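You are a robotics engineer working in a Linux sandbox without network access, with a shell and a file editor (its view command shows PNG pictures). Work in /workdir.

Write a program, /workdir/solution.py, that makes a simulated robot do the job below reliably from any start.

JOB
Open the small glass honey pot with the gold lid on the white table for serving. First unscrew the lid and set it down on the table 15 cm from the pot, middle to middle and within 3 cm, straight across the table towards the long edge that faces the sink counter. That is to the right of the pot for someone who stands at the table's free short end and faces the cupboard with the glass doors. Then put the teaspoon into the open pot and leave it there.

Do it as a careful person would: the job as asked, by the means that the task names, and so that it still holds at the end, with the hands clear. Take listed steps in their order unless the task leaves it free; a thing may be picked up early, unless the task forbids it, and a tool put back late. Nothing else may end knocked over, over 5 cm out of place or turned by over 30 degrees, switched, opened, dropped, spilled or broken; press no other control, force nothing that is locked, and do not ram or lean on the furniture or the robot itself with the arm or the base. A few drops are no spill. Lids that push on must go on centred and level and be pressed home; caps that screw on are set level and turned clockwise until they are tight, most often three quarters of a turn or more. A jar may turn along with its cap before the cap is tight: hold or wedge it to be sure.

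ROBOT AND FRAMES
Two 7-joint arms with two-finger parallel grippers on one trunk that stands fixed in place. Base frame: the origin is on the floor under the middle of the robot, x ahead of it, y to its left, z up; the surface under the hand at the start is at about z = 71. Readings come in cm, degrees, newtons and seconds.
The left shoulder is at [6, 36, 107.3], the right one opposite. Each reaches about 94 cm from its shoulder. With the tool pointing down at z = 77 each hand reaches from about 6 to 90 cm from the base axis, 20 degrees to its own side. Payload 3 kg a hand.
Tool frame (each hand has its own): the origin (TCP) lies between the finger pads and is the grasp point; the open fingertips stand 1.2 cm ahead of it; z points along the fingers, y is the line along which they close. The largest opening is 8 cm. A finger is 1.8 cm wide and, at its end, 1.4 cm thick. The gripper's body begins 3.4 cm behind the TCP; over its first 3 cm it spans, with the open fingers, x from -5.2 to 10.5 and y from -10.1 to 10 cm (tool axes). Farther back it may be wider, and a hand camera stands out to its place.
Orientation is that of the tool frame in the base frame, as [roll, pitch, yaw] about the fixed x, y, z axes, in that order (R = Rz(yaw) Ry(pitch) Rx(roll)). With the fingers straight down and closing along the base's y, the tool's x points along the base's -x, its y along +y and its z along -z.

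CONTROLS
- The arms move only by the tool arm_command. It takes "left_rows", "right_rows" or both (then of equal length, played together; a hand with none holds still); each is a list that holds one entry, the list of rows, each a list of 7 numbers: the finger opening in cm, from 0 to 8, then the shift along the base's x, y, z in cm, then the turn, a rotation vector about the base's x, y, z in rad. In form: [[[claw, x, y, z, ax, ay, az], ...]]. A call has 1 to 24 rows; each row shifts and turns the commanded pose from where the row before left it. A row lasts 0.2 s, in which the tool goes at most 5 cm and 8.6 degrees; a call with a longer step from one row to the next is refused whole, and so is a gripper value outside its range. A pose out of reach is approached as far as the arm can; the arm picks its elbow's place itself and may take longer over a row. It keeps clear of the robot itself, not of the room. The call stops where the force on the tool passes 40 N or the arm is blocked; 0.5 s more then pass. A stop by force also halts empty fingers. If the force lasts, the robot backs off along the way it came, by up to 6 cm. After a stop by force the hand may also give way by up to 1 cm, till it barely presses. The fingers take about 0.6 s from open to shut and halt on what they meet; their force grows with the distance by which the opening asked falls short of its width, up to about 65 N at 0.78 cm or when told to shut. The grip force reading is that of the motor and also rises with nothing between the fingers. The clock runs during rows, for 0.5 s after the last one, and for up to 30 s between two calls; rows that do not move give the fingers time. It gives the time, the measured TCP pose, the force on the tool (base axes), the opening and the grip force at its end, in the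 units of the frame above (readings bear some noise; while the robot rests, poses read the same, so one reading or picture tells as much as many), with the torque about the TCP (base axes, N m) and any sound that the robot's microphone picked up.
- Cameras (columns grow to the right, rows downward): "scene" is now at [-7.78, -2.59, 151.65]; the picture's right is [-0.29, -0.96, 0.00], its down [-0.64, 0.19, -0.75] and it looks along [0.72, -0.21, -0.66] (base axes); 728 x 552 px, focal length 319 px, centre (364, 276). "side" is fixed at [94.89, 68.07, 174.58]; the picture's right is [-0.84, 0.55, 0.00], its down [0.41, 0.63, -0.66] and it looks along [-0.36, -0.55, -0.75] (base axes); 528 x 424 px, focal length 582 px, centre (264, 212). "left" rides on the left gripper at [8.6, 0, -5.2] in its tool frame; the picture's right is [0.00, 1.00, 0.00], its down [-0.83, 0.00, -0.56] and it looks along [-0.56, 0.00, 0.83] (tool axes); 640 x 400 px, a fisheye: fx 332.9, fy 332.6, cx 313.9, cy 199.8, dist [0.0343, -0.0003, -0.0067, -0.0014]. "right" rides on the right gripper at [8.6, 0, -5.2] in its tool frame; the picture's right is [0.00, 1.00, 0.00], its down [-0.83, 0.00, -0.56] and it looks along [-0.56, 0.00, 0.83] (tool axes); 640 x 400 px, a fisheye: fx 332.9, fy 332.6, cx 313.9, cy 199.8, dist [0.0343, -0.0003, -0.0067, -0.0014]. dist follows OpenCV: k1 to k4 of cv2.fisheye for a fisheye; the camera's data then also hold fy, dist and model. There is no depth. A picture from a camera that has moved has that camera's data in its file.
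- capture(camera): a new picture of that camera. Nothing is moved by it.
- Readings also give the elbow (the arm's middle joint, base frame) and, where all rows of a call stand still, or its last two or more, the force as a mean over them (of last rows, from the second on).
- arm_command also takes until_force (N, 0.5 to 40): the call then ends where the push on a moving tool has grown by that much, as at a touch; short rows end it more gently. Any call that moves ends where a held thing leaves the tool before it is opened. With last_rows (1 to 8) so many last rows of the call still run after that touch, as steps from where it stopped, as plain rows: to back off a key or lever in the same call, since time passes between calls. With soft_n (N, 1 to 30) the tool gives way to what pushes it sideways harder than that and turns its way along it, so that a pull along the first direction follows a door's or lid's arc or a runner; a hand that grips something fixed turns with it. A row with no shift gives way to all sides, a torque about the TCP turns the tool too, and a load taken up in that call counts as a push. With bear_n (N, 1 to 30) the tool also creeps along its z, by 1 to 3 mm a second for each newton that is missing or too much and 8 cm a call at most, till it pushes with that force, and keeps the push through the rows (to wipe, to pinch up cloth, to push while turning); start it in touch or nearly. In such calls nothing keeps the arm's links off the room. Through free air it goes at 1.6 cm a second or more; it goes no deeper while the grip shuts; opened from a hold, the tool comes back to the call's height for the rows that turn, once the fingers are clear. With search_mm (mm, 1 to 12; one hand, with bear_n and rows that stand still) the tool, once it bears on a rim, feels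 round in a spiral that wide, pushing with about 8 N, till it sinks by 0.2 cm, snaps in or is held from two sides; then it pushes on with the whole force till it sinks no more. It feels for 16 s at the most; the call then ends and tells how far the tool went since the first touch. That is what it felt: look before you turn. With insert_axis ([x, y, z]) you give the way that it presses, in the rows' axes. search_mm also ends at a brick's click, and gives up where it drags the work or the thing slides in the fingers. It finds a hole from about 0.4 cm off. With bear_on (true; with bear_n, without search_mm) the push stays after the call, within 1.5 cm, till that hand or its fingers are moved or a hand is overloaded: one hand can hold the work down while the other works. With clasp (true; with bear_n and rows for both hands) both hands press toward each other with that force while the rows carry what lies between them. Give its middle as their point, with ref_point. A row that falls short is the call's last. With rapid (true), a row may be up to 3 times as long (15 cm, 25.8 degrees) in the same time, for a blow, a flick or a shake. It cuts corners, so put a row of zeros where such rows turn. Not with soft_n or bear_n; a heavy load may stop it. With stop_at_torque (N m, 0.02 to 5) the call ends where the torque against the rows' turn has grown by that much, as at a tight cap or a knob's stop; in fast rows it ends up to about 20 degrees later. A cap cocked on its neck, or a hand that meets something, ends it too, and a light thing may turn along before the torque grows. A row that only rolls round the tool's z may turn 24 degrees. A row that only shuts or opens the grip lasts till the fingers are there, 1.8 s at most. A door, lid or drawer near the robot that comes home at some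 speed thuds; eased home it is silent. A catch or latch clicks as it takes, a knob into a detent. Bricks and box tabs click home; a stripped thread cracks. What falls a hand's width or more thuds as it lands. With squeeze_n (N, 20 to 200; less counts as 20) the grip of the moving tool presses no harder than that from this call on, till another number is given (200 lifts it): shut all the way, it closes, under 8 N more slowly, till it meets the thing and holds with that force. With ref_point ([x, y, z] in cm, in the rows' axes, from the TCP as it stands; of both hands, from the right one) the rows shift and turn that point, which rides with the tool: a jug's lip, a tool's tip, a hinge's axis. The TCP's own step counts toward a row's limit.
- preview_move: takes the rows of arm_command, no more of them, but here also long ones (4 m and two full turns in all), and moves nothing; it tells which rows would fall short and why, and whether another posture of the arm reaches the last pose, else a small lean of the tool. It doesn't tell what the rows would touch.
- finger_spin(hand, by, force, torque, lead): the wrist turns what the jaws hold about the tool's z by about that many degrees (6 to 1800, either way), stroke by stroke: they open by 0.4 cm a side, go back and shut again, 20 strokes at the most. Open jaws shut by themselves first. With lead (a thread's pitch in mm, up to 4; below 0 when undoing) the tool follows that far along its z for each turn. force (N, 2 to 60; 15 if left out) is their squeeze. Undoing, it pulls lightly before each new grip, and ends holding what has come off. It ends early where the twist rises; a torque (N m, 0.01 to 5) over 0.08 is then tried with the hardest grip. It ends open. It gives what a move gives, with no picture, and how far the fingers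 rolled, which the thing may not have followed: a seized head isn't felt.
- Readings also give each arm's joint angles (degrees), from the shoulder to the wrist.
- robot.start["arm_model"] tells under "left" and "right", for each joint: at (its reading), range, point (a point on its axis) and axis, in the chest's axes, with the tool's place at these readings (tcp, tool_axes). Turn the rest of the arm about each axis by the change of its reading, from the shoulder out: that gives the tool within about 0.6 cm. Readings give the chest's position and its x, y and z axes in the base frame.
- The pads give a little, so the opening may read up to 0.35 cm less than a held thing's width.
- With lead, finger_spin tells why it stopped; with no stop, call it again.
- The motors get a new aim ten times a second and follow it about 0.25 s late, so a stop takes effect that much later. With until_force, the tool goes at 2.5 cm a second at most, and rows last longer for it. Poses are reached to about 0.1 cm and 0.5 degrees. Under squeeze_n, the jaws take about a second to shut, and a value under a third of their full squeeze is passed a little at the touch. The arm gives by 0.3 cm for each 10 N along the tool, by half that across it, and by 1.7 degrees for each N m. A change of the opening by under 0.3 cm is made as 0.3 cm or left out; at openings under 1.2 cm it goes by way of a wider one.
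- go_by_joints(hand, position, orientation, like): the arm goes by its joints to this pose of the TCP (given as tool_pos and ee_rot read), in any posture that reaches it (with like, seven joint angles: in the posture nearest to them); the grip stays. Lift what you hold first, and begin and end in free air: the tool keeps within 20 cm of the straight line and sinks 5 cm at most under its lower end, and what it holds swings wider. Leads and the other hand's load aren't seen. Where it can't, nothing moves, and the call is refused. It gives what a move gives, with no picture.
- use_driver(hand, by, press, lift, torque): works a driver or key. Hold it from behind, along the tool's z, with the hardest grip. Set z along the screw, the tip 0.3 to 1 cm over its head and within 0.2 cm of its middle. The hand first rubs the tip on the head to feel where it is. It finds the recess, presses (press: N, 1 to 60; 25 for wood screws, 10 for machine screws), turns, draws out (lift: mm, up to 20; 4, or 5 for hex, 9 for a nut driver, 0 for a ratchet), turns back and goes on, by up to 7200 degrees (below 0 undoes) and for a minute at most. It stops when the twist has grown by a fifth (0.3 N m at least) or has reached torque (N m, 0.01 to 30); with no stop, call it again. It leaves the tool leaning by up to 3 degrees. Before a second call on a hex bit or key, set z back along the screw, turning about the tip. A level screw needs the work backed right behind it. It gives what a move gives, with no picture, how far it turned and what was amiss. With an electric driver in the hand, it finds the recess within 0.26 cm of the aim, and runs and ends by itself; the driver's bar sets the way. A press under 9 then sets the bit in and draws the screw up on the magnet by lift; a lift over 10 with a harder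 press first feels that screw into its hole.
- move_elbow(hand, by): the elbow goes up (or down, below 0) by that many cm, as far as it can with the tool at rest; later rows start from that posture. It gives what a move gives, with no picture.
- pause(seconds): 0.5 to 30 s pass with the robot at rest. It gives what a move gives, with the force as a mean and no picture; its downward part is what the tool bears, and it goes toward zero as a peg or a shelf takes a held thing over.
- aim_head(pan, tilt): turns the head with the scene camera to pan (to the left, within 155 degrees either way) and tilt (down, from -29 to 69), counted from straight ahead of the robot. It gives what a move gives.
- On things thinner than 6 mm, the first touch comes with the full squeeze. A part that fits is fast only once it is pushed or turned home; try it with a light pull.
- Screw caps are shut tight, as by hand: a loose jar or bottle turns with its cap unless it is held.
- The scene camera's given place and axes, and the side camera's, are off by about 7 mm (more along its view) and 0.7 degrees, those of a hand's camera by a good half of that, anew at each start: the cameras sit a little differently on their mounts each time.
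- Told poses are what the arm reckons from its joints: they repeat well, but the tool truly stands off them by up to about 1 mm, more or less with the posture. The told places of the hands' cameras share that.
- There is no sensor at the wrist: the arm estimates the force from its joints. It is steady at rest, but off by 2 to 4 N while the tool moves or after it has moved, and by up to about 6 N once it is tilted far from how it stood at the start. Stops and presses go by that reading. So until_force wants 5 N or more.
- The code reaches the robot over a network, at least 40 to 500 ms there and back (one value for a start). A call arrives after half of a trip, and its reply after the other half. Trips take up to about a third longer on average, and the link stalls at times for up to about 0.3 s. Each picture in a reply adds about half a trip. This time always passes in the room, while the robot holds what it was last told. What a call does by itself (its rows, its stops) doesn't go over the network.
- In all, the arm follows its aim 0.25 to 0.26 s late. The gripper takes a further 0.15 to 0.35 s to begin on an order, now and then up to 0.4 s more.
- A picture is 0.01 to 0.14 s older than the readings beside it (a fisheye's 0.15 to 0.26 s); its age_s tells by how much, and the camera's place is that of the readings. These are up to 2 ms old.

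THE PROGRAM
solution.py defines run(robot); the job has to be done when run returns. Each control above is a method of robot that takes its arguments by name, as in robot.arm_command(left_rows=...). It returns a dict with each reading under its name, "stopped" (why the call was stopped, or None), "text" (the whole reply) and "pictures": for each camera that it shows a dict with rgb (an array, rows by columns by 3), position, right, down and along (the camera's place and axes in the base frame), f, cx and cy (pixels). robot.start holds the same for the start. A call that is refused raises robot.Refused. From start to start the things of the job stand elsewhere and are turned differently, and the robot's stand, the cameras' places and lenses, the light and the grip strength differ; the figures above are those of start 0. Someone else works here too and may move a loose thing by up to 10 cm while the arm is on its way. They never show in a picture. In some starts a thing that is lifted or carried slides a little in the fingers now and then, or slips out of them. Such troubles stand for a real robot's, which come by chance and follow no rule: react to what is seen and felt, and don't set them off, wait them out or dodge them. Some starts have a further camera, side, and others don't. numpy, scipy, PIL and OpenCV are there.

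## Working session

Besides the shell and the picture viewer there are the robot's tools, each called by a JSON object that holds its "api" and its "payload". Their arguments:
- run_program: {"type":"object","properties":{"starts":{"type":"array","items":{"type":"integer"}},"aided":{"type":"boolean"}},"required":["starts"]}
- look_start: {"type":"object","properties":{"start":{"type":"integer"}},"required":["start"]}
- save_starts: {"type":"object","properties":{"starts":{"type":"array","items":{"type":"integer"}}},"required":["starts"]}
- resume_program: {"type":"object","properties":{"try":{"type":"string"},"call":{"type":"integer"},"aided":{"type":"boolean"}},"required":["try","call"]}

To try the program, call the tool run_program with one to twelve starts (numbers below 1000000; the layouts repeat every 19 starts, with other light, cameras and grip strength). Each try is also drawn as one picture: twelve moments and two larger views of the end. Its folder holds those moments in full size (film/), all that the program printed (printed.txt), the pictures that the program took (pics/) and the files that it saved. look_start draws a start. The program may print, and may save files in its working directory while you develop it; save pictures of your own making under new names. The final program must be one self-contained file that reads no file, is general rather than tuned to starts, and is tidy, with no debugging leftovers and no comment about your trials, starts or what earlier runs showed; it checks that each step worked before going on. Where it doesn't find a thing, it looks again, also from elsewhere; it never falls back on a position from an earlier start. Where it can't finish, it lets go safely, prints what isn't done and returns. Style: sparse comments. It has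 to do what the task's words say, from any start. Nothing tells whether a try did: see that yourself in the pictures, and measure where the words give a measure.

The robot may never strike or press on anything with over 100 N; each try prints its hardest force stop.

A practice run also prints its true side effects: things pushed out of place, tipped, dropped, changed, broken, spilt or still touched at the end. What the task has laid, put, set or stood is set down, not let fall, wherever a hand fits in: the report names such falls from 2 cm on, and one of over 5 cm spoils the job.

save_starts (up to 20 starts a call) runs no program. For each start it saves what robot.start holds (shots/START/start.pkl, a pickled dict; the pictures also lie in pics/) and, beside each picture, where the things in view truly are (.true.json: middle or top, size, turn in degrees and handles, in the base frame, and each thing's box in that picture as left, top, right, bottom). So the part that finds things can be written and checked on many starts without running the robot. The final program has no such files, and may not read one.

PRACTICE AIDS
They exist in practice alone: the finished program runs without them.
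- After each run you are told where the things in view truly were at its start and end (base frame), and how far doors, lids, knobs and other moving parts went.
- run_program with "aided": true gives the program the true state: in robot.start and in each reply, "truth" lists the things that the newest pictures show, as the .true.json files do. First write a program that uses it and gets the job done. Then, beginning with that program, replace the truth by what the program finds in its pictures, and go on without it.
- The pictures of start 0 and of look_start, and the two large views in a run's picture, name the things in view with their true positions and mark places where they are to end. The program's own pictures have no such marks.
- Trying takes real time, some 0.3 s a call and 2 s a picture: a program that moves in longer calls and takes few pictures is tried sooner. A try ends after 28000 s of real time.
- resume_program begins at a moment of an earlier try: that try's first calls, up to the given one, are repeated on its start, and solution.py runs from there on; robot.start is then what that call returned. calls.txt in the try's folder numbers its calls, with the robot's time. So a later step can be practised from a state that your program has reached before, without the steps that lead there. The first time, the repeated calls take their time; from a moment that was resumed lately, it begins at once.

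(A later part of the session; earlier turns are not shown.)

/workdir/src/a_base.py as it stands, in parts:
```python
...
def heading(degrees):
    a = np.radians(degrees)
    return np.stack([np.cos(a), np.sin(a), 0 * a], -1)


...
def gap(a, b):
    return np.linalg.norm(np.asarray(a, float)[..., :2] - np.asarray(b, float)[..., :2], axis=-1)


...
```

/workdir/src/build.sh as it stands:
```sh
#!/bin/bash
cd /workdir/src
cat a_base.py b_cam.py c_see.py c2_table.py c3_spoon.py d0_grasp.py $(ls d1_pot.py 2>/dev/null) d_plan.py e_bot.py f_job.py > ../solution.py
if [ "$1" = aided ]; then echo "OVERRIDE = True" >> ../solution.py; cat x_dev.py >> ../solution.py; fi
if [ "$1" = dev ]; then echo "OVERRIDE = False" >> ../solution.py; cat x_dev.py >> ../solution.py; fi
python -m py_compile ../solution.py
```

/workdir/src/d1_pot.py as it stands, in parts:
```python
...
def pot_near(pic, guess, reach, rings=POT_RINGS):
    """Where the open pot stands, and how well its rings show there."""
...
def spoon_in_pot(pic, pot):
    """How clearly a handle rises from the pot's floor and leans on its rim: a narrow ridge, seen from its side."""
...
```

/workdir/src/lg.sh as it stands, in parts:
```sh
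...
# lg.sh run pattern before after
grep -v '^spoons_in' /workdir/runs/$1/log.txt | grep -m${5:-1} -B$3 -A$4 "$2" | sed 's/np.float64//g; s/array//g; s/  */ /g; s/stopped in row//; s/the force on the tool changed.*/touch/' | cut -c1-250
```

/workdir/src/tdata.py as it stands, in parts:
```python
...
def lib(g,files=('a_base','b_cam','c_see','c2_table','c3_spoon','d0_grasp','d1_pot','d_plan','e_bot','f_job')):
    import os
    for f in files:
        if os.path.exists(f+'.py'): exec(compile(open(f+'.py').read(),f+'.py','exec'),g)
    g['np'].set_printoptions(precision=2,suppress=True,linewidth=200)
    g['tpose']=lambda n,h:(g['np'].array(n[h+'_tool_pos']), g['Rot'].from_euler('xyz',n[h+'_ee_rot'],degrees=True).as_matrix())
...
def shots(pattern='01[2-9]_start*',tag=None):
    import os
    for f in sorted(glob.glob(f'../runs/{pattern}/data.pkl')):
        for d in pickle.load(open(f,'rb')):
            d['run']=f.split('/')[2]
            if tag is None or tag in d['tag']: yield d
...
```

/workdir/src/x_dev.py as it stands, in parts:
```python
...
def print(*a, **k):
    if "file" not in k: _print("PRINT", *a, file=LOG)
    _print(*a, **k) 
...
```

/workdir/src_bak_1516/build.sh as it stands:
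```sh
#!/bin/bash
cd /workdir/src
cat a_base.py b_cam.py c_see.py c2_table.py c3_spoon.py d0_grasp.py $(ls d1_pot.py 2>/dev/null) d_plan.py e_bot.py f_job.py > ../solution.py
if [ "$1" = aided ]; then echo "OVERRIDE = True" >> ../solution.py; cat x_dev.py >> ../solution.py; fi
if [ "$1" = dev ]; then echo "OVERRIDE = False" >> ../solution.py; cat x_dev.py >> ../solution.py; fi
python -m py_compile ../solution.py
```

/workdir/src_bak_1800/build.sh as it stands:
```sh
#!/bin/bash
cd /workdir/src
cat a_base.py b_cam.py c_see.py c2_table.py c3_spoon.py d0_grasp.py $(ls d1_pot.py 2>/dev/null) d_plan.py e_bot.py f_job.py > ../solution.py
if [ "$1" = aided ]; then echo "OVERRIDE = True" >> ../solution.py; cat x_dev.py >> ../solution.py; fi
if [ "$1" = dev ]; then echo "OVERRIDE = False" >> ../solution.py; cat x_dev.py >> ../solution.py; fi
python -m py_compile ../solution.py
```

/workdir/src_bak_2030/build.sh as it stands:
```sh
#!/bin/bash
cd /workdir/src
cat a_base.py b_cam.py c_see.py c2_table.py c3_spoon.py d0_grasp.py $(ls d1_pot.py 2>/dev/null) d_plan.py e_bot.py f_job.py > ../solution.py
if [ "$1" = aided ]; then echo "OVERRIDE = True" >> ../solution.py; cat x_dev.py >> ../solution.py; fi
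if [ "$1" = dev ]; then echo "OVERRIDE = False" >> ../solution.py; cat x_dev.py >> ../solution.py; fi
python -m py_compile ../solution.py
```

```bash
cd /workdir/runs && for r in 035_start6006 035_start6009 035_start6011 035_start6012 035_start6014; do echo == $r; grep -v '^spoons_in' $r/log.txt | grep -B4 "^ .*held thing left" | sed 's/np.float64//g; s/array//g; s/  */ /g; s/stopped in row//; s/the force on the tool changed.*/touch/; s/ q \[[^]]*\]//; s/(.* hand): the held.*/LEFT/' | cut -c1-150; done
```

```text
== 035_start6006
 145 236s arm_c right n17 [ 75.66 -4.08 72.12 -129.1 0. ] w 2.6 F [3.3 0.7 3.1] STOP  15 (right hand): touch
 146 237s arm_c right n1 [ 75.66 -4.07 72.17 -129.1 0. ] w 0.5 F [2.9 1. 3.6]
 147 238s arm_c right n2 [ 75.57 -4.09 74.31 -129.1 -0.3 ] w 0.5 F [3.9 1. 1.7]
 148 240s arm_c right n5 [ 76. -3.67 74.41 -96.6 0.1 ] w 0.5 F [ 5.1 -1.6 1.2]
 149 244s arm_c right n19 [75.62 -3.54 74.47 24.2 0.2 ] w 0.0 F [ 1.9 -0.4 0.6] STOP  19 LEFT
== 035_start6009
 134 230s arm_c left n16 [53.74 6.17 72.52 47.91 35. ] w 2.64 F [ 1.9 -0.2 2.1] STOP  13 (left hand): touch
 135 231s arm_c left n1 [53.75 6.18 72.52 47.91 35. ] w 0.68 F [ 1.9 -0.3 2. ]
 136 232s arm_c left n2 [53.67 6.27 75.47 47.97 34.9 ] w 0.68 F [ 1.6 0. -0.6]
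 137 233s arm_c left n1 [53.31 6.12 75.49 47.9 34.8 ] w 0.68 F [ 3.4 -0.2 0.6]
 138 235s arm_c left n8 [56.41 5.5 89.35 76.33 -7.5 ] w 0.0 F [ 1.6 -1. -1.4] STOP  8 LEFT
== 035_start6011
 157 246s arm_c left n16 [ 73.06 12.29 72.62 -120.71 34.7 ] w 2.66 F [ 0.4 0.3 -1.9] STOP  14 (left hand): touch
 158 247s arm_c left n1 [ 73.06 12.29 72.63 -120.71 34.7 ] w 0.67 F [ 0.9 0.3 -1.8]
 159 248s arm_c left n2 [ 72.88 12.31 75.42 -121.3 35.1 ] w 0.67 F [ 0.6 0.4 -0.4]
 160 249s arm_c left n1 [ 73.28 12.3 75.5 -121.8 35.1 ] w 0.67 F [ 0.7 -0.1 -0.8]
 161 250s arm_c left n8 [ 73.27 11.09 81.57 -131.37 16.2 ] w 0.0 F [ 1. 0.1 -0.3] STOP  4 LEFT
--
 188 287s arm_c left n16 [ 74.11 13.58 72.59 -122.94 35.1 ] w 2.58 F [-0.1 0.8 0.8] STOP  13 (left hand): touch
 189 288s arm_c left n1 [ 74.11 13.59 72.61 -122.94 35.2 ] w 0.62 F [0.4 0.7 0.9]
 190 290s arm_c left n2 [ 74.18 13.51 75.44 -122.91 34.6 ] w 0.62 F [1.7 1.6 0.9]
 191 290s arm_c left n1 [ 74.22 13.3 75.55 -123.94 35. ] w 0.62 F [1.5 1.7 1.3]
 192 293s arm_c left n8 [ 73.47 -1.28 89.96 -146.57 -9.5 ] w 0.0 F [ 1.4 0.4 -0.6] STOP  8 LEFT
== 035_start6012
 106 197s arm_c left n16 [ 77.76 24.99 72.17 -14.8 -0.1 ] w 2.58 F [ 0.5 -0.6 0.2] STOP  15 (left hand): touch
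 107 198s arm_c left n1 [ 77.77 25. 72.18 -14.8 0. ] w 0.6 F [ 0.5 -0.9 0.8]
 108 199s arm_c left n2 [ 77.84 25.12 74.31 -14.8 -0.1 ] w 0.6 F [-1.7 0.8 -0.2]
 109 201s arm_c left n2 [79.62 22.69 74.52 -6.9 0.3 ] w 0.6 F [1.6 1. 1.6]
 110 202s arm_c left n6 [81.65 20.31 74.36 29. -0.1 ] w 0.0 F [ 0. 1.3 -0.2] STOP  6 LEFT
== 035_start6014
 143 270s arm_c right n16 [ 74.92 -24.88 72.44 74.94 35. ] w 2.64 F [-1.9 1.4 -0.4] STOP  13 (right hand): touch
 144 271s arm_c right n1 [ 74.92 -24.89 72.44 74.94 35. ] w 0.7 F [-1.2 1.4 -0.9]
 145 273s arm_c right n3 [ 74.89 -24.85 75.53 74.94 34.9 ] w 0.7 F [-0.7 1. -1.5]
 146 274s arm_c right n1 [ 74.65 -24.44 75.5 76.94 34.9 ] w 0.7 F [-0.4 0.7 -0.6]
 147 275s arm_c right n10 [ 75.04 -23.52 80.24 94.33 20.2 ] w 0.0 F [-0.9 1.2 -1.6] STOP  4 LEFT
--
 174 320s arm_c right n17 [ 74.39 -25.41 72.46 80.86 35.2 ] w 2.57 F [-0.6 0.9 -0.7] STOP  16 (right hand): touch
 175 322s arm_c right n1 [ 74.4 -25.41 72.48 80.96 35.2 ] w 0.62 F [-1.6 0.9 -0.6]
 176 323s arm_c right n3 [ 74.26 -25.37 75.45 80.86 35.1 ] w 0.62 F [-1.4 1.5 -2.8]
 177 324s arm_c right n1 [ 74.19 -25.11 75.5 80.86 35.2 ] w 0.62 F [-1.3 1.3 -1.5]
 178 326s arm_c right n10 [ 77.22 -16.31 83.88 111.55 9. ] w 0.0 F [ 0.1 0. -1. ] STOP  6 LEFT
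--
 206 376s arm_c right n1 [ 83.8 -24.88 72.43 -2.64 35.1 ] w 0.6 F [-1.5 -0.1 -0.2]
 207 377s arm_c right n3 [ 83.76 -24.88 75.44 -3.24 34.6 ] w 0.6 F [-2.8 -0.1 -1.4]
 208 378s arm_c right n1 [ 83.72 -24.6 75.51 -3.24 35.1 ] w 0.6 F [-3.2 -0.8 -2.1]
 209 381s arm_c right n13 [ 83.88 -21.58 90.07 -77.55 -10. ] w 0.6 F [-1.6 0.6 -0.7]
 210 383s arm_c right n13 [ 84.18 -14.69 91.03 -96.95 -21.4 ] w 0.0 F [-0.9 1.3 -0.5] STOP  4 LEFT
```

```bash
cd /workdir/runs && for d in 0*; do n=$(cat $d/printed.txt 2>/dev/null | grep -c "held thing left\|lost its hold"); s=${d##*start}; echo "${d%%_*} $s $((s%19)) $n"; done | awk '{c[$1]++; if($4>0){k[$1]++; t[$1]=t[$1]" "$2"(L"$3"):"$4}} END{for(r in c) if(c[r]>2) print r, c[r], k[r]+0, t[r]}' | sort
```

```text
004 10 0 
005 9 0 
007 6 0 
008 8 0 
009 5 0 
010 10 0 
011 9 0 
013 9 2  2(L2):1 9(L9):1
014 11 1  2(L2):1
015 12 2  25(L6):1 35(L16):2
016 12 4  19(L0):1 22(L3):1 28(L9):1 36(L17):1
017 12 1  19(L0):1
018 12 2  1001(L13):1 1007(L0):3
019 12 1  1015(L8):1
024 12 1  3045(L5):1
026 12 1  5017(L1):1
035 12 5  6006(L2):1 6009(L5):1 6011(L7):2 6012(L8):1 6014(L10):3
```

```bash
cd /workdir/src && ./build.sh && cp ../solution.py ../solution_clean_2100.py && grep -n "open(\|pickle\|truth\|OVERRIDE\|HOME\b" ../solution.py; grep -n "#" ../solution.py; tail -16 ../solution.py; md5sum ../solution.py
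```

```text
363:# The lying spoon from the handle's end to the bowl's tip: place along it, half width, height.
488:# Radius and height of the rings that show on the open pot from above, and of its mouth from close by.
550:# Spheres (x, y, z, radius) in the tool's axes: slab, motor, camera and its strut, flange and its tabs.
554:# From the middle of the wrist: x towards the elbow or the hand, y towards the side on which the forearm bulges.
851:        # The held spoon may droop to either side of the fingers.
1033:# The least scores at which a thing counts as seen, and the score for a handle that the bare glass can give.
                patience -= 4 * isinstance(hitch, Lost)
            self.let_go()


def run(robot):
    job = Job(robot)
    try:
        job.work()
    except Hitch as hitch:
        print(f"Giving up: {hitch}")
    finally:
        with suppress(Hitch):
            job.let_go()
            for side in SIDES:
                job.rest(side)
    print("Not done: " + ", ".join(job.undone()) if job.undone() else "Done.")
173c200e830c7c644808aa8ff730acf7  ../solution.py
```

{"api": "run_program", "payload": {"starts": [7001,7002,7003,7004,7005,7006,7007,7008,7009,7010,7011,7012]}}

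```text
start 7001: the program ran to its end; ended at 256 s after 158 calls; force stops 0; side effects: none; picture: runs/036_start7001/film.png
truly, at the start (base frame, cm): honey jar middle [74.3, -11.8, 75.8], turned -135.0 degrees; lid middle [74.3, -11.8, 80.2], turned -135.0 degrees; teaspoon middle [82.5, 11.4, 71.7], turned -28.0 degrees; honey jar top [74.3, -11.8, 71.4], turned -135.0 degrees
truly, at the end (base frame, cm): honey jar middle [74.3, -11.9, 75.8], turned -135.0 degrees; lid middle [63.8, -22.7, 71.7], turned 165.0 degrees; work table top [122.7, -49.9, 71.0], turned -135.0 degrees; teaspoon middle [74.5, -13.3, 78.2], turned 96.0 degrees; honey jar top [74.3, -11.9, 71.4], turned -135.0 degrees
Looking again: the teaspoon is not where it lay
Done.

start 7002: the program ran to its end; ended at 327 s after 192 calls; force stops 0; side effects: none; picture: runs/036_start7002/film.png
truly, at the start (base frame, cm): honey jar middle [85.5, 5.7, 75.8], turned -135.0 degrees; lid middle [85.5, 5.7, 80.2], turned -135.0 degrees; work table top [126.2, -46.3, 71.0], turned -135.0 degrees; teaspoon middle [89.4, -6.3, 71.7], turned 172.0 degrees; honey jar top [85.5, 5.7, 71.4], turned -135.0 degrees
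truly, at the end (base frame, cm): honey jar middle [85.5, 5.7, 75.8], turned -135.0 degrees; lid middle [74.8, -5.1, 71.7], turned 167.0 degrees; work table top [126.2, -46.3, 71.0], turned -135.0 degrees; teaspoon middle [87.2, 5.9, 78.3], turned -176.0 degrees; honey jar top [85.5, 5.7, 71.4], turned -135.0 degrees
Done.

start 7003: the program ran to its end; ended at 250 s after 138 calls; force stops 0; side effects: none; picture: runs/036_start7003/film.png
truly, at the start (base frame, cm): honey jar middle [74.8, -5.4, 75.8], turned -135.0 degrees; lid middle [74.8, -5.4, 80.2], turned -135.0 degrees; work table top [126.2, -39.2, 71.0], turned -135.0 degrees; teaspoon middle [82.6, 31.0, 71.7], turned 70.0 degrees; honey jar top [74.8, -5.4, 71.4], turned -135.0 degrees
truly, at the end (base frame, cm): honey jar middle [74.9, -5.3, 75.8], turned -135.0 degrees; lid middle [63.8, -15.8, 71.7], turned 165.0 degrees; work table top [126.2, -39.2, 71.0], turned -135.0 degrees; teaspoon middle [74.4, -6.8, 78.2], turned 67.0 degrees; honey jar top [74.9, -5.3, 71.4], turned -135.0 degrees
Done.

start 7004: the program ran to its end; ended at 446 s after 230 calls; force stops 0; side effects: none; picture: runs/036_start7004/film.png
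truly, at the start (base frame, cm): honey jar middle [75.0, 24.0, 75.8], turned -135.0 degrees; lid middle [75.0, 24.0, 80.2], turned -135.0 degrees; work table top [122.7, -42.8, 71.0], turned -135.0 degrees; teaspoon middle [87.7, 18.8, 71.7], turned -58.0 degrees; honey jar top [75.0, 24.0, 71.4], turned -135.0 degrees
truly, at the end (base frame, cm): honey jar middle [75.0, 24.1, 75.8], turned -135.0 degrees; lid middle [64.4, 13.3, 71.7], turned 166.0 degrees; teaspoon middle [74.6, 22.7, 78.2], turned 49.0 degrees; honey jar top [75.0, 24.1, 71.4], turned -135.0 degrees
Looking again: stopped in row 7 (left hand): the held thing left the tool; the commanded pose is now the measured one
Looking again: the teaspoon is not where it lay
Done.

start 7005: the program ran to its end; ended at 263 s after 157 calls; force stops 0; side effects: none; picture: runs/036_start7005/film.png
truly, at the start (base frame, cm): honey jar middle [75.0, 7.6, 75.8], turned -135.0 degrees; lid middle [75.0, 7.6, 80.2], turned -135.0 degrees; work table top [122.7, -42.8, 71.0], turned -135.0 degrees; teaspoon middle [85.7, 26.0, 71.7], turned -108.0 degrees; honey jar top [75.0, 7.6, 71.4], turned -135.0 degrees; plastic cup middle [81.5, -30.5, 76.0], turned -135.0 degrees; plastic cup middle [87.1, -22.0, 76.0], turned -95.0 degrees
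truly, at the end (base frame, cm): honey jar middle [75.0, 7.6, 75.8], turned -135.0 degrees; lid middle [64.4, -3.0, 71.7], turned 106.0 degrees; work table top [122.7, -42.8, 71.0], turned -135.0 degrees; teaspoon middle [75.1, 6.2, 78.2], turned 89.0 degrees; honey jar top [75.0, 7.6, 71.4], turned -135.0 degrees
Done.

start 7006: the program ran to its end; ended at 332 s after 203 calls; force stops 0; side effects: none; picture: runs/036_start7006/film.png
truly, at the start (base frame, cm): honey jar middle [72.1, -3.7, 75.8], turned -135.0 degrees; lid middle [72.1, -3.7, 80.2], turned -135.0 degrees; teaspoon middle [82.7, 1.6, 71.7], turned 125.0 degrees; honey jar top [72.1, -3.7, 71.4], turned -135.0 degrees
truly, at the end (base frame, cm): honey jar middle [72.0, -3.8, 75.8], turned -135.0 degrees; lid middle [61.4, -14.3, 71.7], turned 106.0 degrees; work table top [122.7, -42.8, 71.0], turned -135.0 degrees; teaspoon middle [71.4, -5.1, 78.2], turned 54.0 degrees; honey jar top [72.0, -3.8, 71.4], turned -135.0 degrees
Done.

start 7007: the program ran to its end; ended at 255 s after 150 calls; force stops 1, the hardest at 40 N; side effects: none; picture: runs/036_start7007/film.png
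truly, at the start (base frame, cm): honey jar middle [70.6, -0.2, 75.8], turned -135.0 degrees; lid middle [70.6, -0.2, 80.2], turned -135.0 degrees; teaspoon middle [92.4, -17.3, 71.7], turned 19.0 degrees; honey jar top [70.6, -0.2, 71.4], turned -135.0 degrees
truly, at the end (base frame, cm): honey jar middle [70.6, -0.2, 75.8], turned -135.0 degrees; lid middle [60.0, -10.8, 71.7], turned 166.0 degrees; work table top [126.2, -46.3, 71.0], turned -135.0 degrees; teaspoon middle [70.3, 0.0, 77.6], turned -62.0 degrees; honey jar top [70.6, -0.2, 71.4], turned -135.0 degrees
Looking again: the teaspoon is not where it lay
Done.

start 7008: the program ran to its end; ended at 389 s after 209 calls; force stops 0; side effects: none; picture: runs/036_start7008/film.png
truly, at the start (base frame, cm): honey jar middle [90.4, 16.4, 75.8], turned -135.0 degrees; lid middle [90.4, 16.4, 80.2], turned -135.0 degrees; work table top [122.7, -42.8, 71.0], turned -135.0 degrees; teaspoon middle [70.4, 11.4, 71.7], turned 76.0 degrees; honey jar top [90.4, 16.4, 71.4], turned -135.0 degrees; plastic cup middle [87.1, -36.2, 76.0], turned -135.0 degrees; plastic cup middle [92.8, -27.7, 76.0], turned -95.0 degrees
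truly, at the end (base frame, cm): honey jar middle [91.5, 16.6, 75.8], turned -116.0 degrees; lid middle [80.8, 5.8, 71.7], turned 121.0 degrees; work table top [122.7, -42.8, 71.0], turned -135.0 degrees; teaspoon middle [92.3, 15.4, 78.2], turned 126.0 degrees; honey jar top [91.5, 16.6, 71.4], turned -116.0 degrees
Looking again: the teaspoon is not where it lay
Looking again: the open pot is nowhere to be seen
Looking again: the open pot is nowhere to be seen
Looking again: the open pot is nowhere to be seen
Not done: putting the teaspoon into the pot

start 7009: the program ran to its end; ended at 268 s after 169 calls; force stops 0; side effects: none; picture: runs/036_start7009/film.png
truly, at the start (base frame, cm): honey jar middle [64.9, 1.7, 75.8], turned -90.0 degrees; lid middle [64.9, 1.7, 80.2], turned -90.0 degrees; teaspoon middle [76.7, 4.1, 71.7], turned 77.0 degrees; honey jar top [64.9, 1.7, 71.4], turned -90.0 degrees
truly, at the end (base frame, cm): honey jar middle [64.8, 1.6, 75.8], turned -89.0 degrees; lid middle [64.5, -13.6, 71.7], turned -148.0 degrees; work table top [122.0, -18.5, 71.0], turned -90.0 degrees; teaspoon middle [64.5, 0.2, 78.2], turned 86.0 degrees; honey jar top [64.8, 1.6, 71.4], turned -89.0 degrees
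Done.

start 7010: the program ran to its end; ended at 257 s after 145 calls; force stops 0; side effects: none; picture: runs/036_start7010/film.png
truly, at the start (base frame, cm): honey jar middle [62.1, -1.4, 75.8], turned -90.0 degrees; lid middle [62.1, -1.4, 80.2], turned -90.0 degrees; work table top [127.0, -13.5, 71.0], turned -90.0 degrees; teaspoon middle [57.4, 12.7, 71.7], turned -12.0 degrees; honey jar top [62.1, -1.4, 71.4], turned -90.0 degrees; funnel middle [77.7, 7.0, 77.2], turned 0.0 degrees; plastic cup middle [88.7, -24.0, 76.0], turned -50.0 degrees; plastic cup middle [90.7, -34.0, 76.0], turned -90.0 degrees
truly, at the end (base frame, cm): honey jar middle [62.2, -1.8, 75.8], turned -92.0 degrees; lid middle [61.9, -16.4, 71.7], turned 144.0 degrees; work table top [127.0, -13.5, 71.0], turned -90.0 degrees; teaspoon middle [63.1, -0.5, 78.2], turned -123.0 degrees; honey jar top [62.2, -1.8, 71.4], turned -92.0 degrees
Looking again: the teaspoon is not where it lay
Done.

start 7011: the program ran to its end; ended at 284 s after 167 calls; force stops 0; side effects: none; picture: runs/036_start7011/film.png
truly, at the start (base frame, cm): honey jar middle [60.2, 8.1, 75.8], turned -135.0 degrees; lid middle [60.2, 8.1, 80.2], turned -135.0 degrees; work table top [119.2, -39.2, 71.0], turned -135.0 degrees; teaspoon middle [77.6, 2.8, 71.7], turned 83.0 degrees; honey jar top [60.2, 8.1, 71.4], turned -135.0 degrees; plastic cup middle [82.0, -31.0, 76.0], turned -135.0 degrees; plastic cup middle [87.6, -22.5, 76.0], turned -95.0 degrees
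truly, at the end (base frame, cm): honey jar middle [60.6, 7.8, 75.8], turned -134.0 degrees; lid middle [49.3, -2.6, 71.7], turned 168.0 degrees; work table top [119.2, -39.2, 71.0], turned -135.0 degrees; teaspoon middle [59.4, 7.0, 78.2], turned 43.0 degrees; honey jar top [60.6, 7.8, 71.4], turned -134.0 degrees
Done.

start 7012: the program ran to its end; ended at 305 s after 161 calls; force stops 0; side effects: none; picture: runs/036_start7012/film.png
truly, at the start (base frame, cm): honey jar middle [69.0, 0.4, 75.8], turned -135.0 degrees; lid middle [69.0, 0.4, 80.2], turned -135.0 degrees; teaspoon middle [83.4, 13.3, 71.7], turned 81.0 degrees; honey jar top [69.0, 0.4, 71.4], turned -135.0 degrees
truly, at the end (base frame, cm): honey jar middle [69.0, 0.4, 75.8], turned -135.0 degrees; lid middle [58.3, -10.2, 71.7], turned 164.0 degrees; work table top [126.2, -46.3, 71.0], turned -135.0 degrees; teaspoon middle [68.0, -0.7, 78.2], turned 54.0 degrees; honey jar top [69.0, 0.4, 71.4], turned -135.0 degrees
Done.
```

View /workdir/runs/036_start7008/film.png

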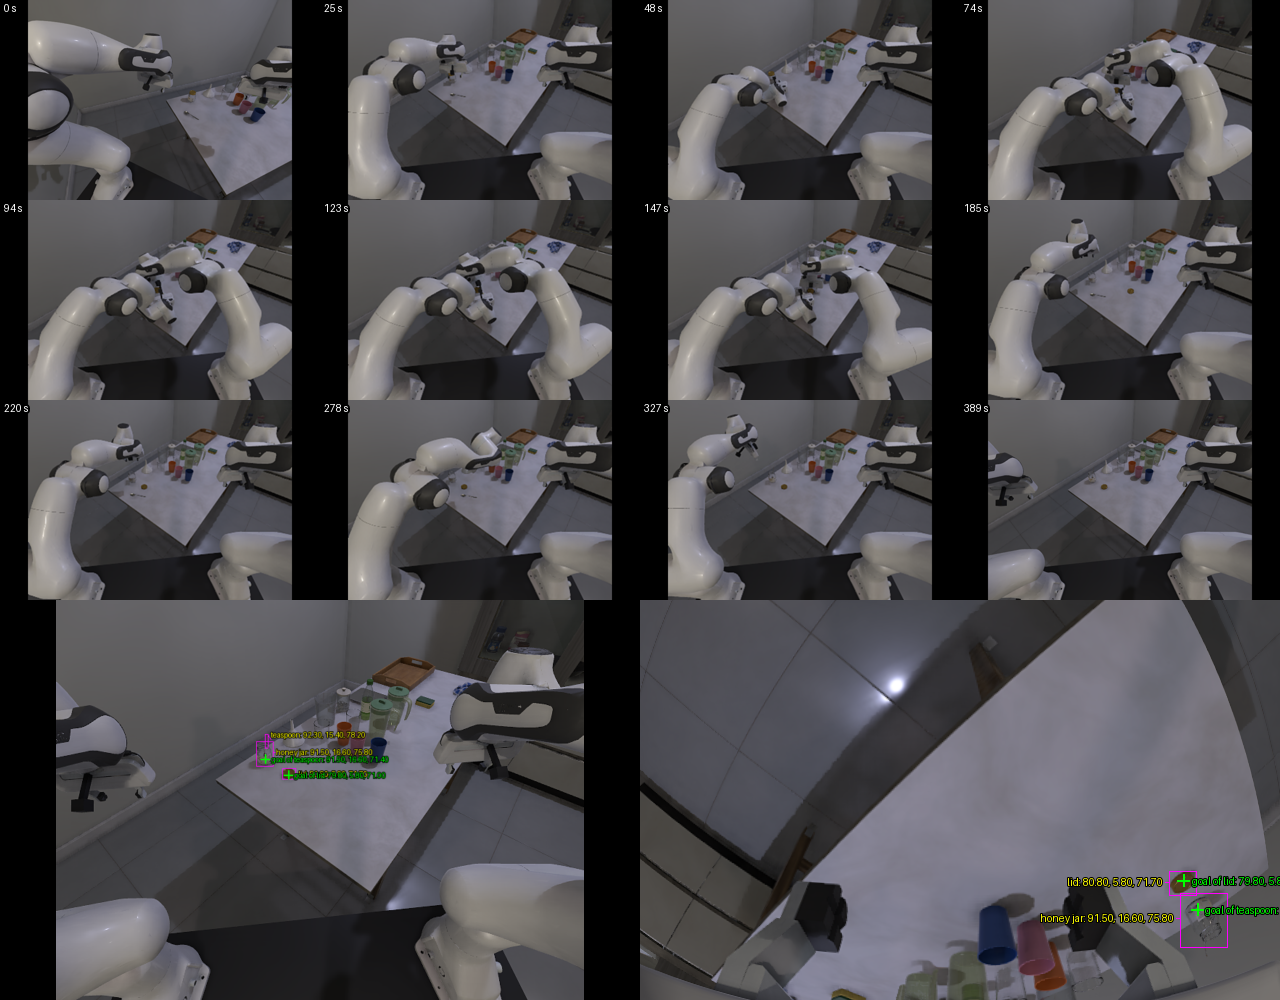

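View /workdir/runs/036_start7007/film.png

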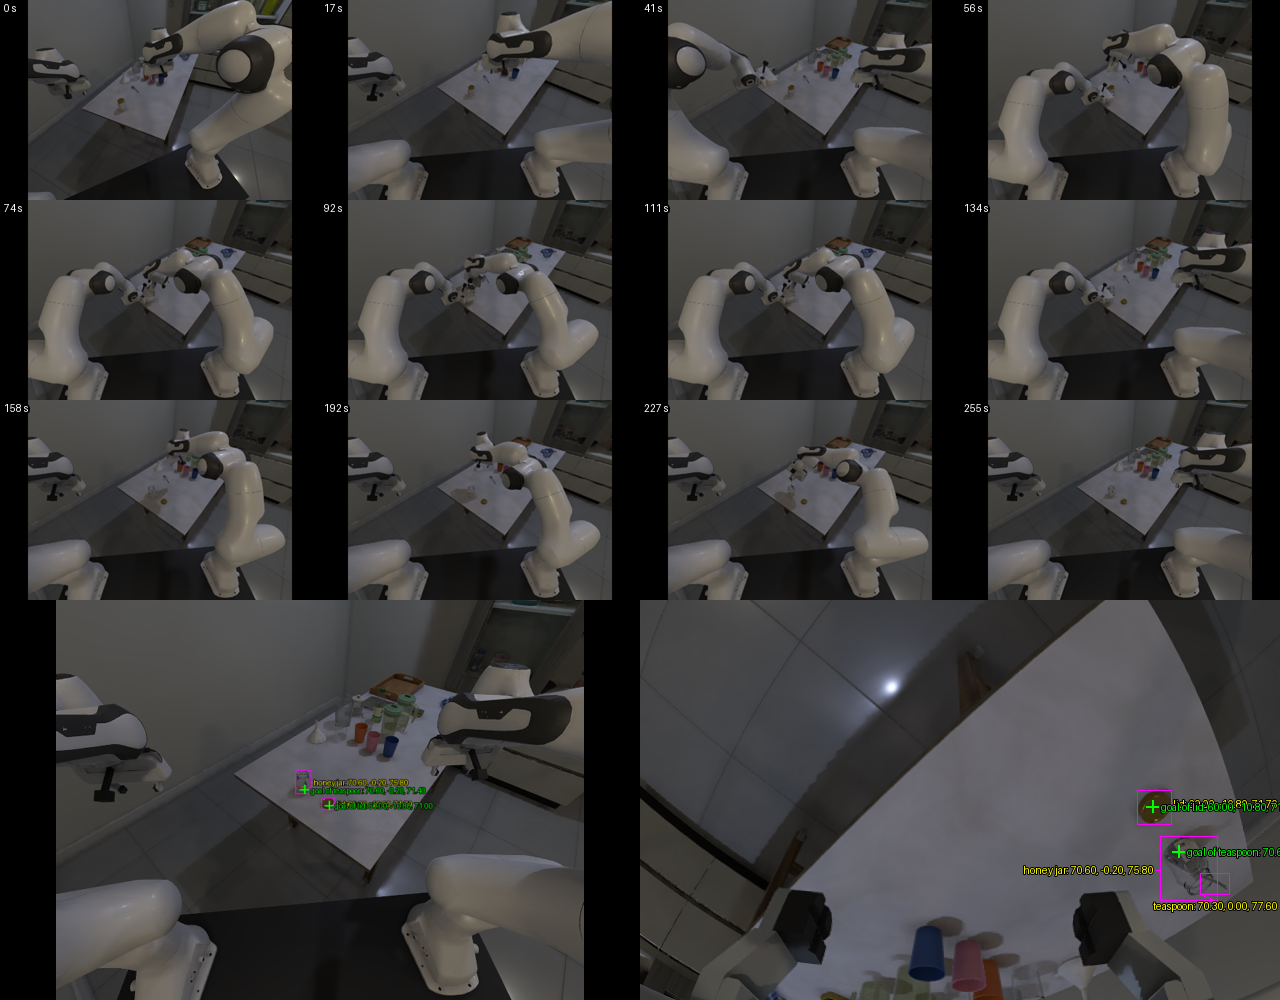

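```bash
cd /workdir/runs && ls 036_start7008 036_start7008/pics | tr '\n' ' '; echo; grep -n "stop\|force" 036_start7007/calls.txt | head; sed -n 1,5p 036_start7007/calls.txt; ls 036_start7007/pics | tr '\n' ' '
```

```text
036_start7008: calls.txt film film.png pics printed.txt solution.py  036_start7008/pics: 000_left.json 000_left.png 000_right.json 000_right.png 000_scene.json 000_scene.png 000_side.json 000_side.png 007_left.json 007_left.png 008_right.json 008_right.png 009_scene.json 009_scene.png 016_left.json 016_left.png 023_left.json 023_left.png 028_left.json 028_left.png 031_left.json 031_left.png 033_left.json 033_left.png 046_right.json 046_right.png 109_left.json 109_left.png 116_left.json 116_left.png 133_left.json 133_left.png 140_left.json 140_left.png 148_left.json 148_left.png 150_left.json 150_left.png 158_left.json 158_left.png 165_left.json 165_left.png 173_left.json 173_left.png 175_left.json 175_left.png 184_left.json 184_left.png 187_left.json 187_left.png 197_left.json 197_left.png 202_left.json 202_left.png 206_left.json 206_left.png 210_left.json 210_left.png 214_left.json 214_left.png 219_left.json 219_left.png 223_left.json 223_left.png 227_left.json 227_left.png 232_left.json 232_left.png 236_left.json 236_left.png 240_left.json 240_left.png 244_left.json 244_left.png 
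1 2.2 s go_by_joints
2 4.5 s go_by_joints
3 6.2 s go_by_joints
4 8.6 s go_by_joints
5 10.0 s aim_head
000_left.json 000_left.png 000_right.json 000_right.png 000_scene.json 000_scene.png 000_side.json 000_side.png 007_left.json 007_left.png 008_right.json 008_right.png 009_scene.json 009_scene.png 015_right.json 015_right.png 024_left.json 024_left.png 031_left.json 031_left.png 033_left.json 033_left.png 036_left.json 036_left.png 045_right.json 045_right.png 105_right.json 105_right.png 112_right.json 112_right.png 121_right.json 121_right.png 123_right.json 123_right.png 131_right.json 131_right.png 138_right.json 138_right.png 146_right.json 146_right.png 148_right.json 148_right.png 157_right.json 157_right.png 161_right.json 161_right.png 171_right.json 171_right.png 177_right.json 177_right.png 
```

```bash
cd /workdir/src && cat tdata.py | head -45; cat ../runs/036_start7008/pics/197_left.json | head -c 700; cat > t43.py <<'E'
from tdata import *
import json,sys,glob
from PIL import Image
lib(globals())
def load(f):
    j=json.load(open(f)); p={k:(np.array(v) if isinstance(v,list) else v) for k,v in j.items()}
    p['rgb']=np.array(Image.open(f[:-4]+'png').convert('RGB')); return p
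E
```

```text
import pickle, glob
def load():
    D={}
    for f in glob.glob('../runs/00[45]_start*/**/data.pkl',recursive=True):
        D[int(f.split('start')[1].split('/')[0])]=pickle.load(open(f,'rb'))
    return dict(sorted(D.items()))
def tile(ims,cols,out='../view/m.png'):
    import numpy as np, cv2
    ims=list(ims)
    while len(ims)%cols: ims.append(np.zeros_like(ims[0]))
    cv2.imwrite(out,np.vstack([np.hstack(ims[i:i+cols]) for i in range(0,len(ims),cols)]))
def u8(im):
    import numpy as np
    return np.clip(im*(230/np.percentile(im,99)),0,255).astype(np.uint8)[...,::-1].copy()
def surveys():
    D={}
    for f in glob.glob('../runs/01[01]_start*/**/survey.pkl',recursive=True):
        D[int(f.split('start')[1].split('/')[0])]=pickle.load(open(f,'rb'))
    return dict(sorted(D.items()))
def lib(g,files=('a_base','b_cam','c_see','c2_table','c3_spoon','d0_grasp','d1_pot','d_plan','e_bot','f_job')):
    import os
    for f in files:
        if os.path.exists(f+'.py'): exec(compile(open(f+'.py').read(),f+'.py','exec'),g)
    g['np'].set_printoptions(precision=2,suppress=True,linewidth=200)
    g['tpose']=lambda n,h:(g['np'].array(n[h+'_tool_pos']), g['Rot'].from_euler('xyz',n[h+'_ee_rot'],degrees=True).as_matrix())
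def views(g,d):
    out=[]
    for h in ('left','right'):
        e=g['mount_error']([(d['start']['pictures'][h],*g['tpose'](d['start'],h)),(d[h],*g['tpose'](d['now'],h))])
        if e is None: print('mount fail',h); e=g['np'].zeros(6)
        out.append(g['shifted'](d[h],*g['tpose'](d['now'],h),e))
    return out+[d['scene']]
def shots(pattern='01[2-9]_start*',tag=None):
    import os
    for f in sorted(glob.glob(f'../runs/{pattern}/data.pkl')):
        for d in pickle.load(open(f,'rb')):
            d['run']=f.split('/')[2]
            if tag is None or tag in d['tag']: yield d
def label(d,text=''):
    import cv2
    im=u8(d['pic']['rgb']); cv2.putText(im,f"{d['run']} {d['n']} {text}",(5,15),0,0.5,(0,255,0),1); return im
{"position": [67.63, 13.09, 103.76], "right": [0.0069, 1.0, -0.0017], "down": [0.706, -0.0035, 0.7082], "along": [0.7082, -0.0061, -0.706], "f": 332.9, "cx": 313.9, "cy": 199.8, "fy": 332.6, "dist": [0.0343, -0.0003, -0.0067, -0.0014], "model": "fisheye", "age_s": 0.201}
```

```bash
cd /workdir/runs/036_start7008/pics && python - <<'E'
from PIL import Image
ns=['116','140','197','202','206','210','219','223','236']
W=Image.new('RGB',(1920,1200))
for i,n in enumerate(ns): W.paste(Image.open(f'{n}_left.png'),(640*(i%3),400*(i//3)))
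W.save('/tmp/m7008.png')
E
```

```text
(no output)
```

View /tmp/m7008.png

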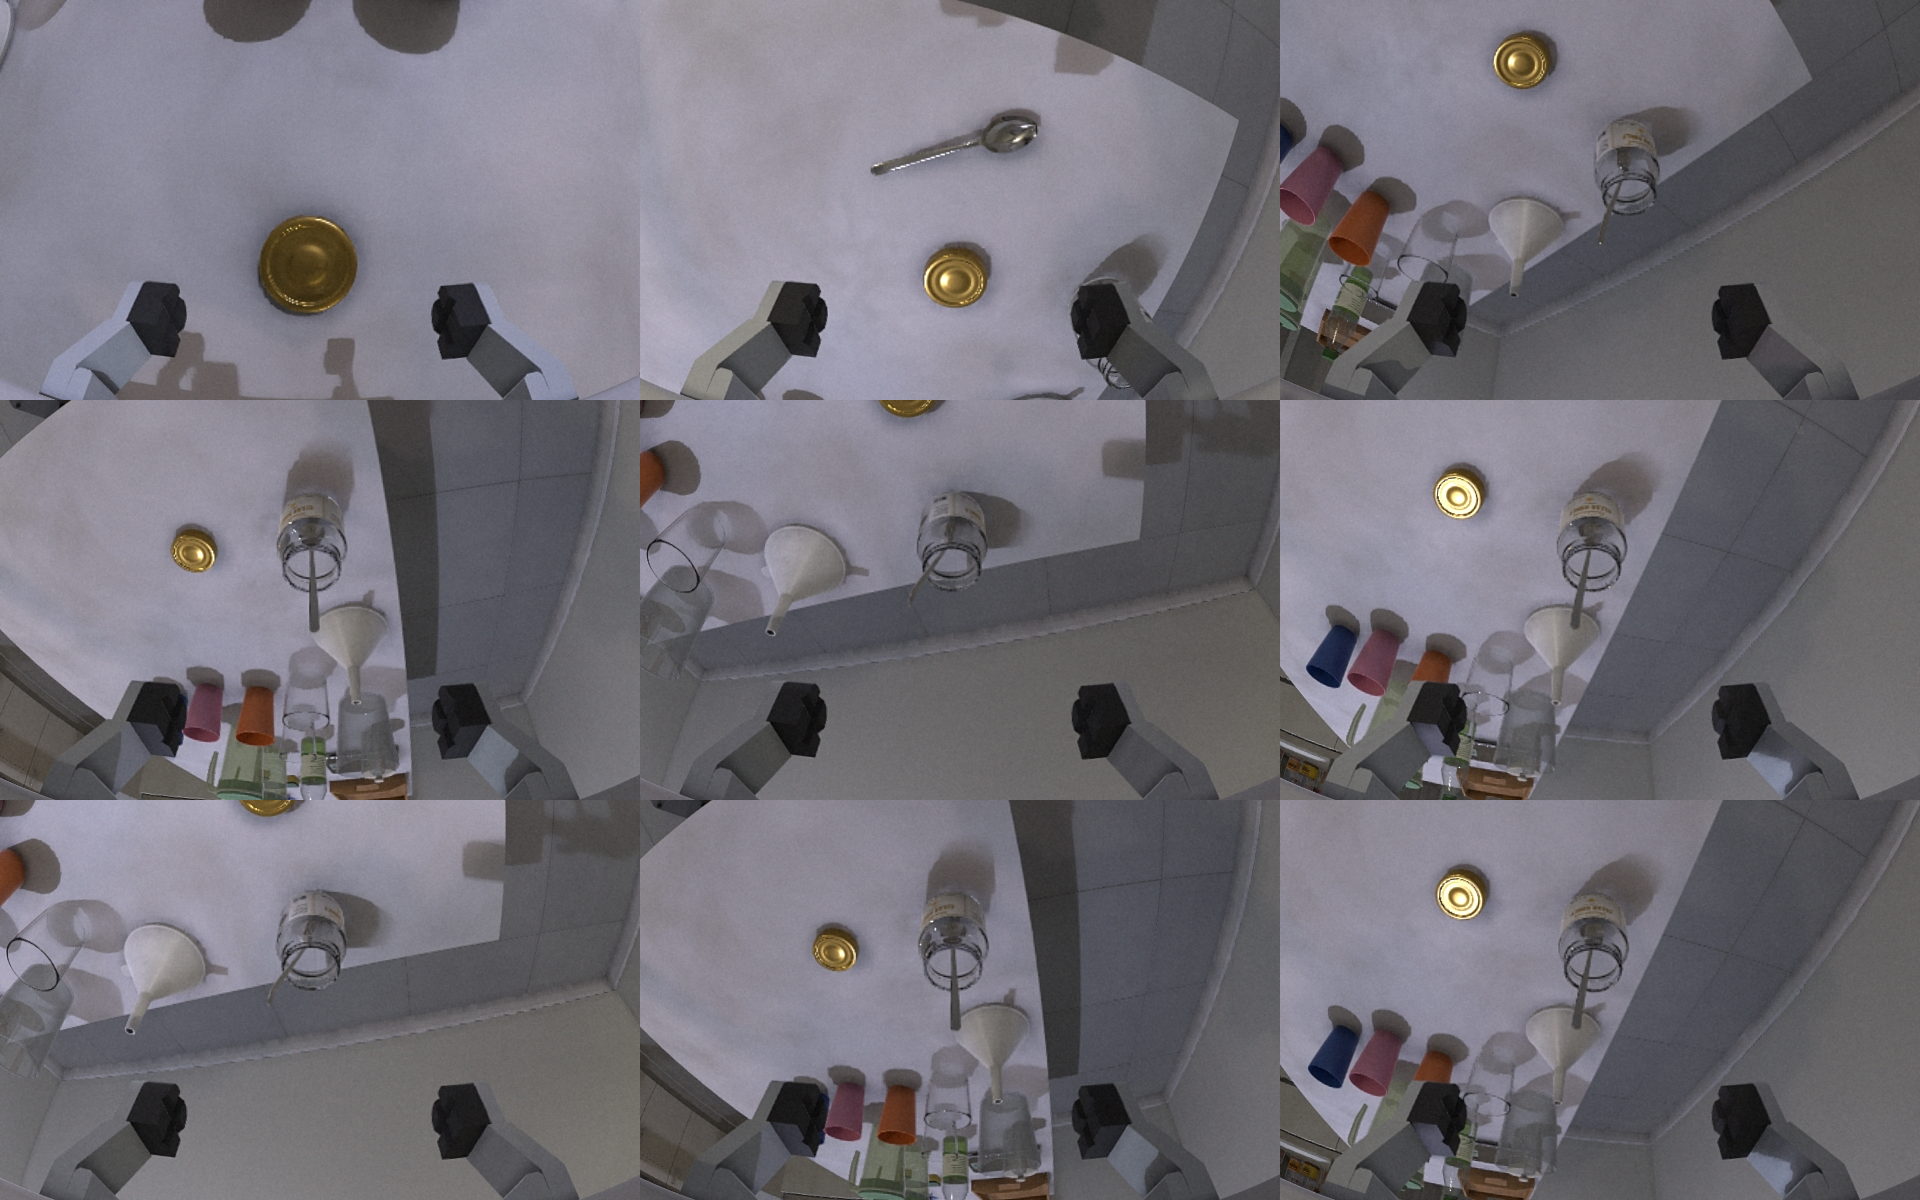

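```bash
cd /workdir/src && cat >> t43.py <<'E'
if __name__=='__main__':
    for n in ['109','133','197','202','206','210','214','219','223','227','232','236','240','244']:
        p=load(f'../runs/036_start7008/pics/{n}_left.json')
        xy,s=pot_near(p,np.array([91.5,16.6]),11)
        d=np.array([91.5,16.6,80])-p['position']
        print(n,xy,round(s,2),'dist',round(np.linalg.norm(d)),'slant',round(np.degrees(np.arctan2(np.hypot(*d[:2]),-d[2]))), 'spoon',round(spoon_in_pot(p,xy),2))
E
python t43.py; cat > t44.py <<'E'
from tdata import *
lib(globals())
from multiprocessing import Pool
def one(d):
    t=d['truth']['honey jar']; l=d['truth']['lid']; s=d['truth']['teaspoon']
    p=d['pic']; xy,sc=pot_near(p,t[:2],11)
    v=np.append(t[:2],80)-p['position']
    # best score away from the pot
    fs=[]
    for a in (0,90,180,270):
        g=t[:2]+14*heading(a)[:2]; q,f=pot_near(p,g,7); fs.append((f,q))
    f,q=max(fs,key=lambda x:x[0])
    return (d['run'],d['n'],float(gap(xy,t)),sc,np.degrees(np.arctan2(np.hypot(*v[:2]),-v[2])),np.linalg.norm(v),s[2]>75,f,*q,float(gap(q,l)),float(gap(q,s)),*xy)
D=[d for d in shots('0[23]*_start*') if ('review' in d['tag'] or 'views_of_pot' in d['tag']) and d['truth']['lid'] is not None and d['truth']['lid'][2]<75]
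print(len(D))
with Pool(6) as P: R=P.map(one,D)
pickle.dump(R,open('/tmp/potscores.pkl','wb'))
A=np.array([r[2:] for r in R],float)
for lo,hi in ((0,20),(20,30),(30,40),(40,48),(48,90)):
  for sp in (0,1):
    m=(A[:,2]>=lo)&(A[:,2]<hi)&(A[:,4]==sp)
    if m.any(): print(lo,hi,'spoon',sp,m.sum(),'err',np.percentile(A[m,0],[50,95,100]),'score',np.percentile(A[m,1],[0,5,50,100]),'false',np.percentile(A[m,5],[50,95,100]))
E
nproc; time python t44.py
```

```text
109 [92.25 16.6 ] 0.75 dist 24 slant 10 spoon 0.05
133 [92.5  16.95] 0.72 dist 24 slant 10 spoon -0.0
197 [90.75 16.35] 0.41 dist 34 slant 45 spoon 0.61
202 [91.  17.2] 0.48 dist 31 slant 40 spoon 0.86
206 [91.  16.1] 0.41 dist 31 slant 40 spoon 0.66
210 [90.85 16.85] 0.48 dist 31 slant 40 spoon 0.81
214 [90.85 16.85] 0.51 dist 32 slant 43 spoon 0.79
219 [91.  16.1] 0.4 dist 31 slant 40 spoon 0.57
223 [91.   17.25] 0.48 dist 31 slant 40 spoon 0.83
227 [90.75 16.35] 0.48 dist 31 slant 40 spoon 0.83
232 [91.  16.2] 0.35 dist 35 slant 46 spoon 0.41
236 [90.75 16.85] 0.52 dist 31 slant 40 spoon 0.8
240 [91.   17.25] 0.44 dist 31 slant 40 spoon 0.86
244 [90.85 16.1 ] 0.42 dist 31 slant 40 spoon 0.62
2
350
0 20 spoon 0 51 err [0.15 0.37 0.49] score [0.62 0.65 0.72 0.81] false [0.38 0.47 0.48]
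0 20 spoon 1 25 err [0.15 0.38 0.43] score [0.59 0.61 0.65 0.73] false [0.36 0.45 0.46]
20 30 spoon 0 55 err [0.14 0.35 0.43] score [0.61 0.62 0.66 0.71] false [0.17 0.29 0.33]
20 30 spoon 1 24 err [0.15 0.5  0.53] score [0.57 0.59 0.64 0.71] false [0.23 0.37 0.44]
30 40 spoon 0 4 err [0.32 0.38 0.38] score [0.54 0.54 0.56 0.56] false [0.25 0.37 0.39]
30 40 spoon 1 30 err [0.18 0.47 0.52] score [0.37 0.41 0.49 0.56] false [0.36 0.41 0.42]
40 48 spoon 0 3 err [0.18 0.24 0.25] score [0.47 0.47 0.52 0.57] false [0.2  0.3  0.31]
40 48 spoon 1 10 err [0.22 5.11 8.96] score [0.38 0.39 0.48 0.56] false [0.36 0.39 0.4 ]
48 90 spoon 0 61 err [ 0.29  0.75 11.07] score [0.22 0.25 0.32 0.41] false [0.27 0.32 0.35]
48 90 spoon 1 87 err [ 0.4  10.88 12.49] score [0.18 0.22 0.29 0.39] false [0.27 0.33 0.36]
real	2m54.400s
user	4m59.721s
sys	0m38.364s
```

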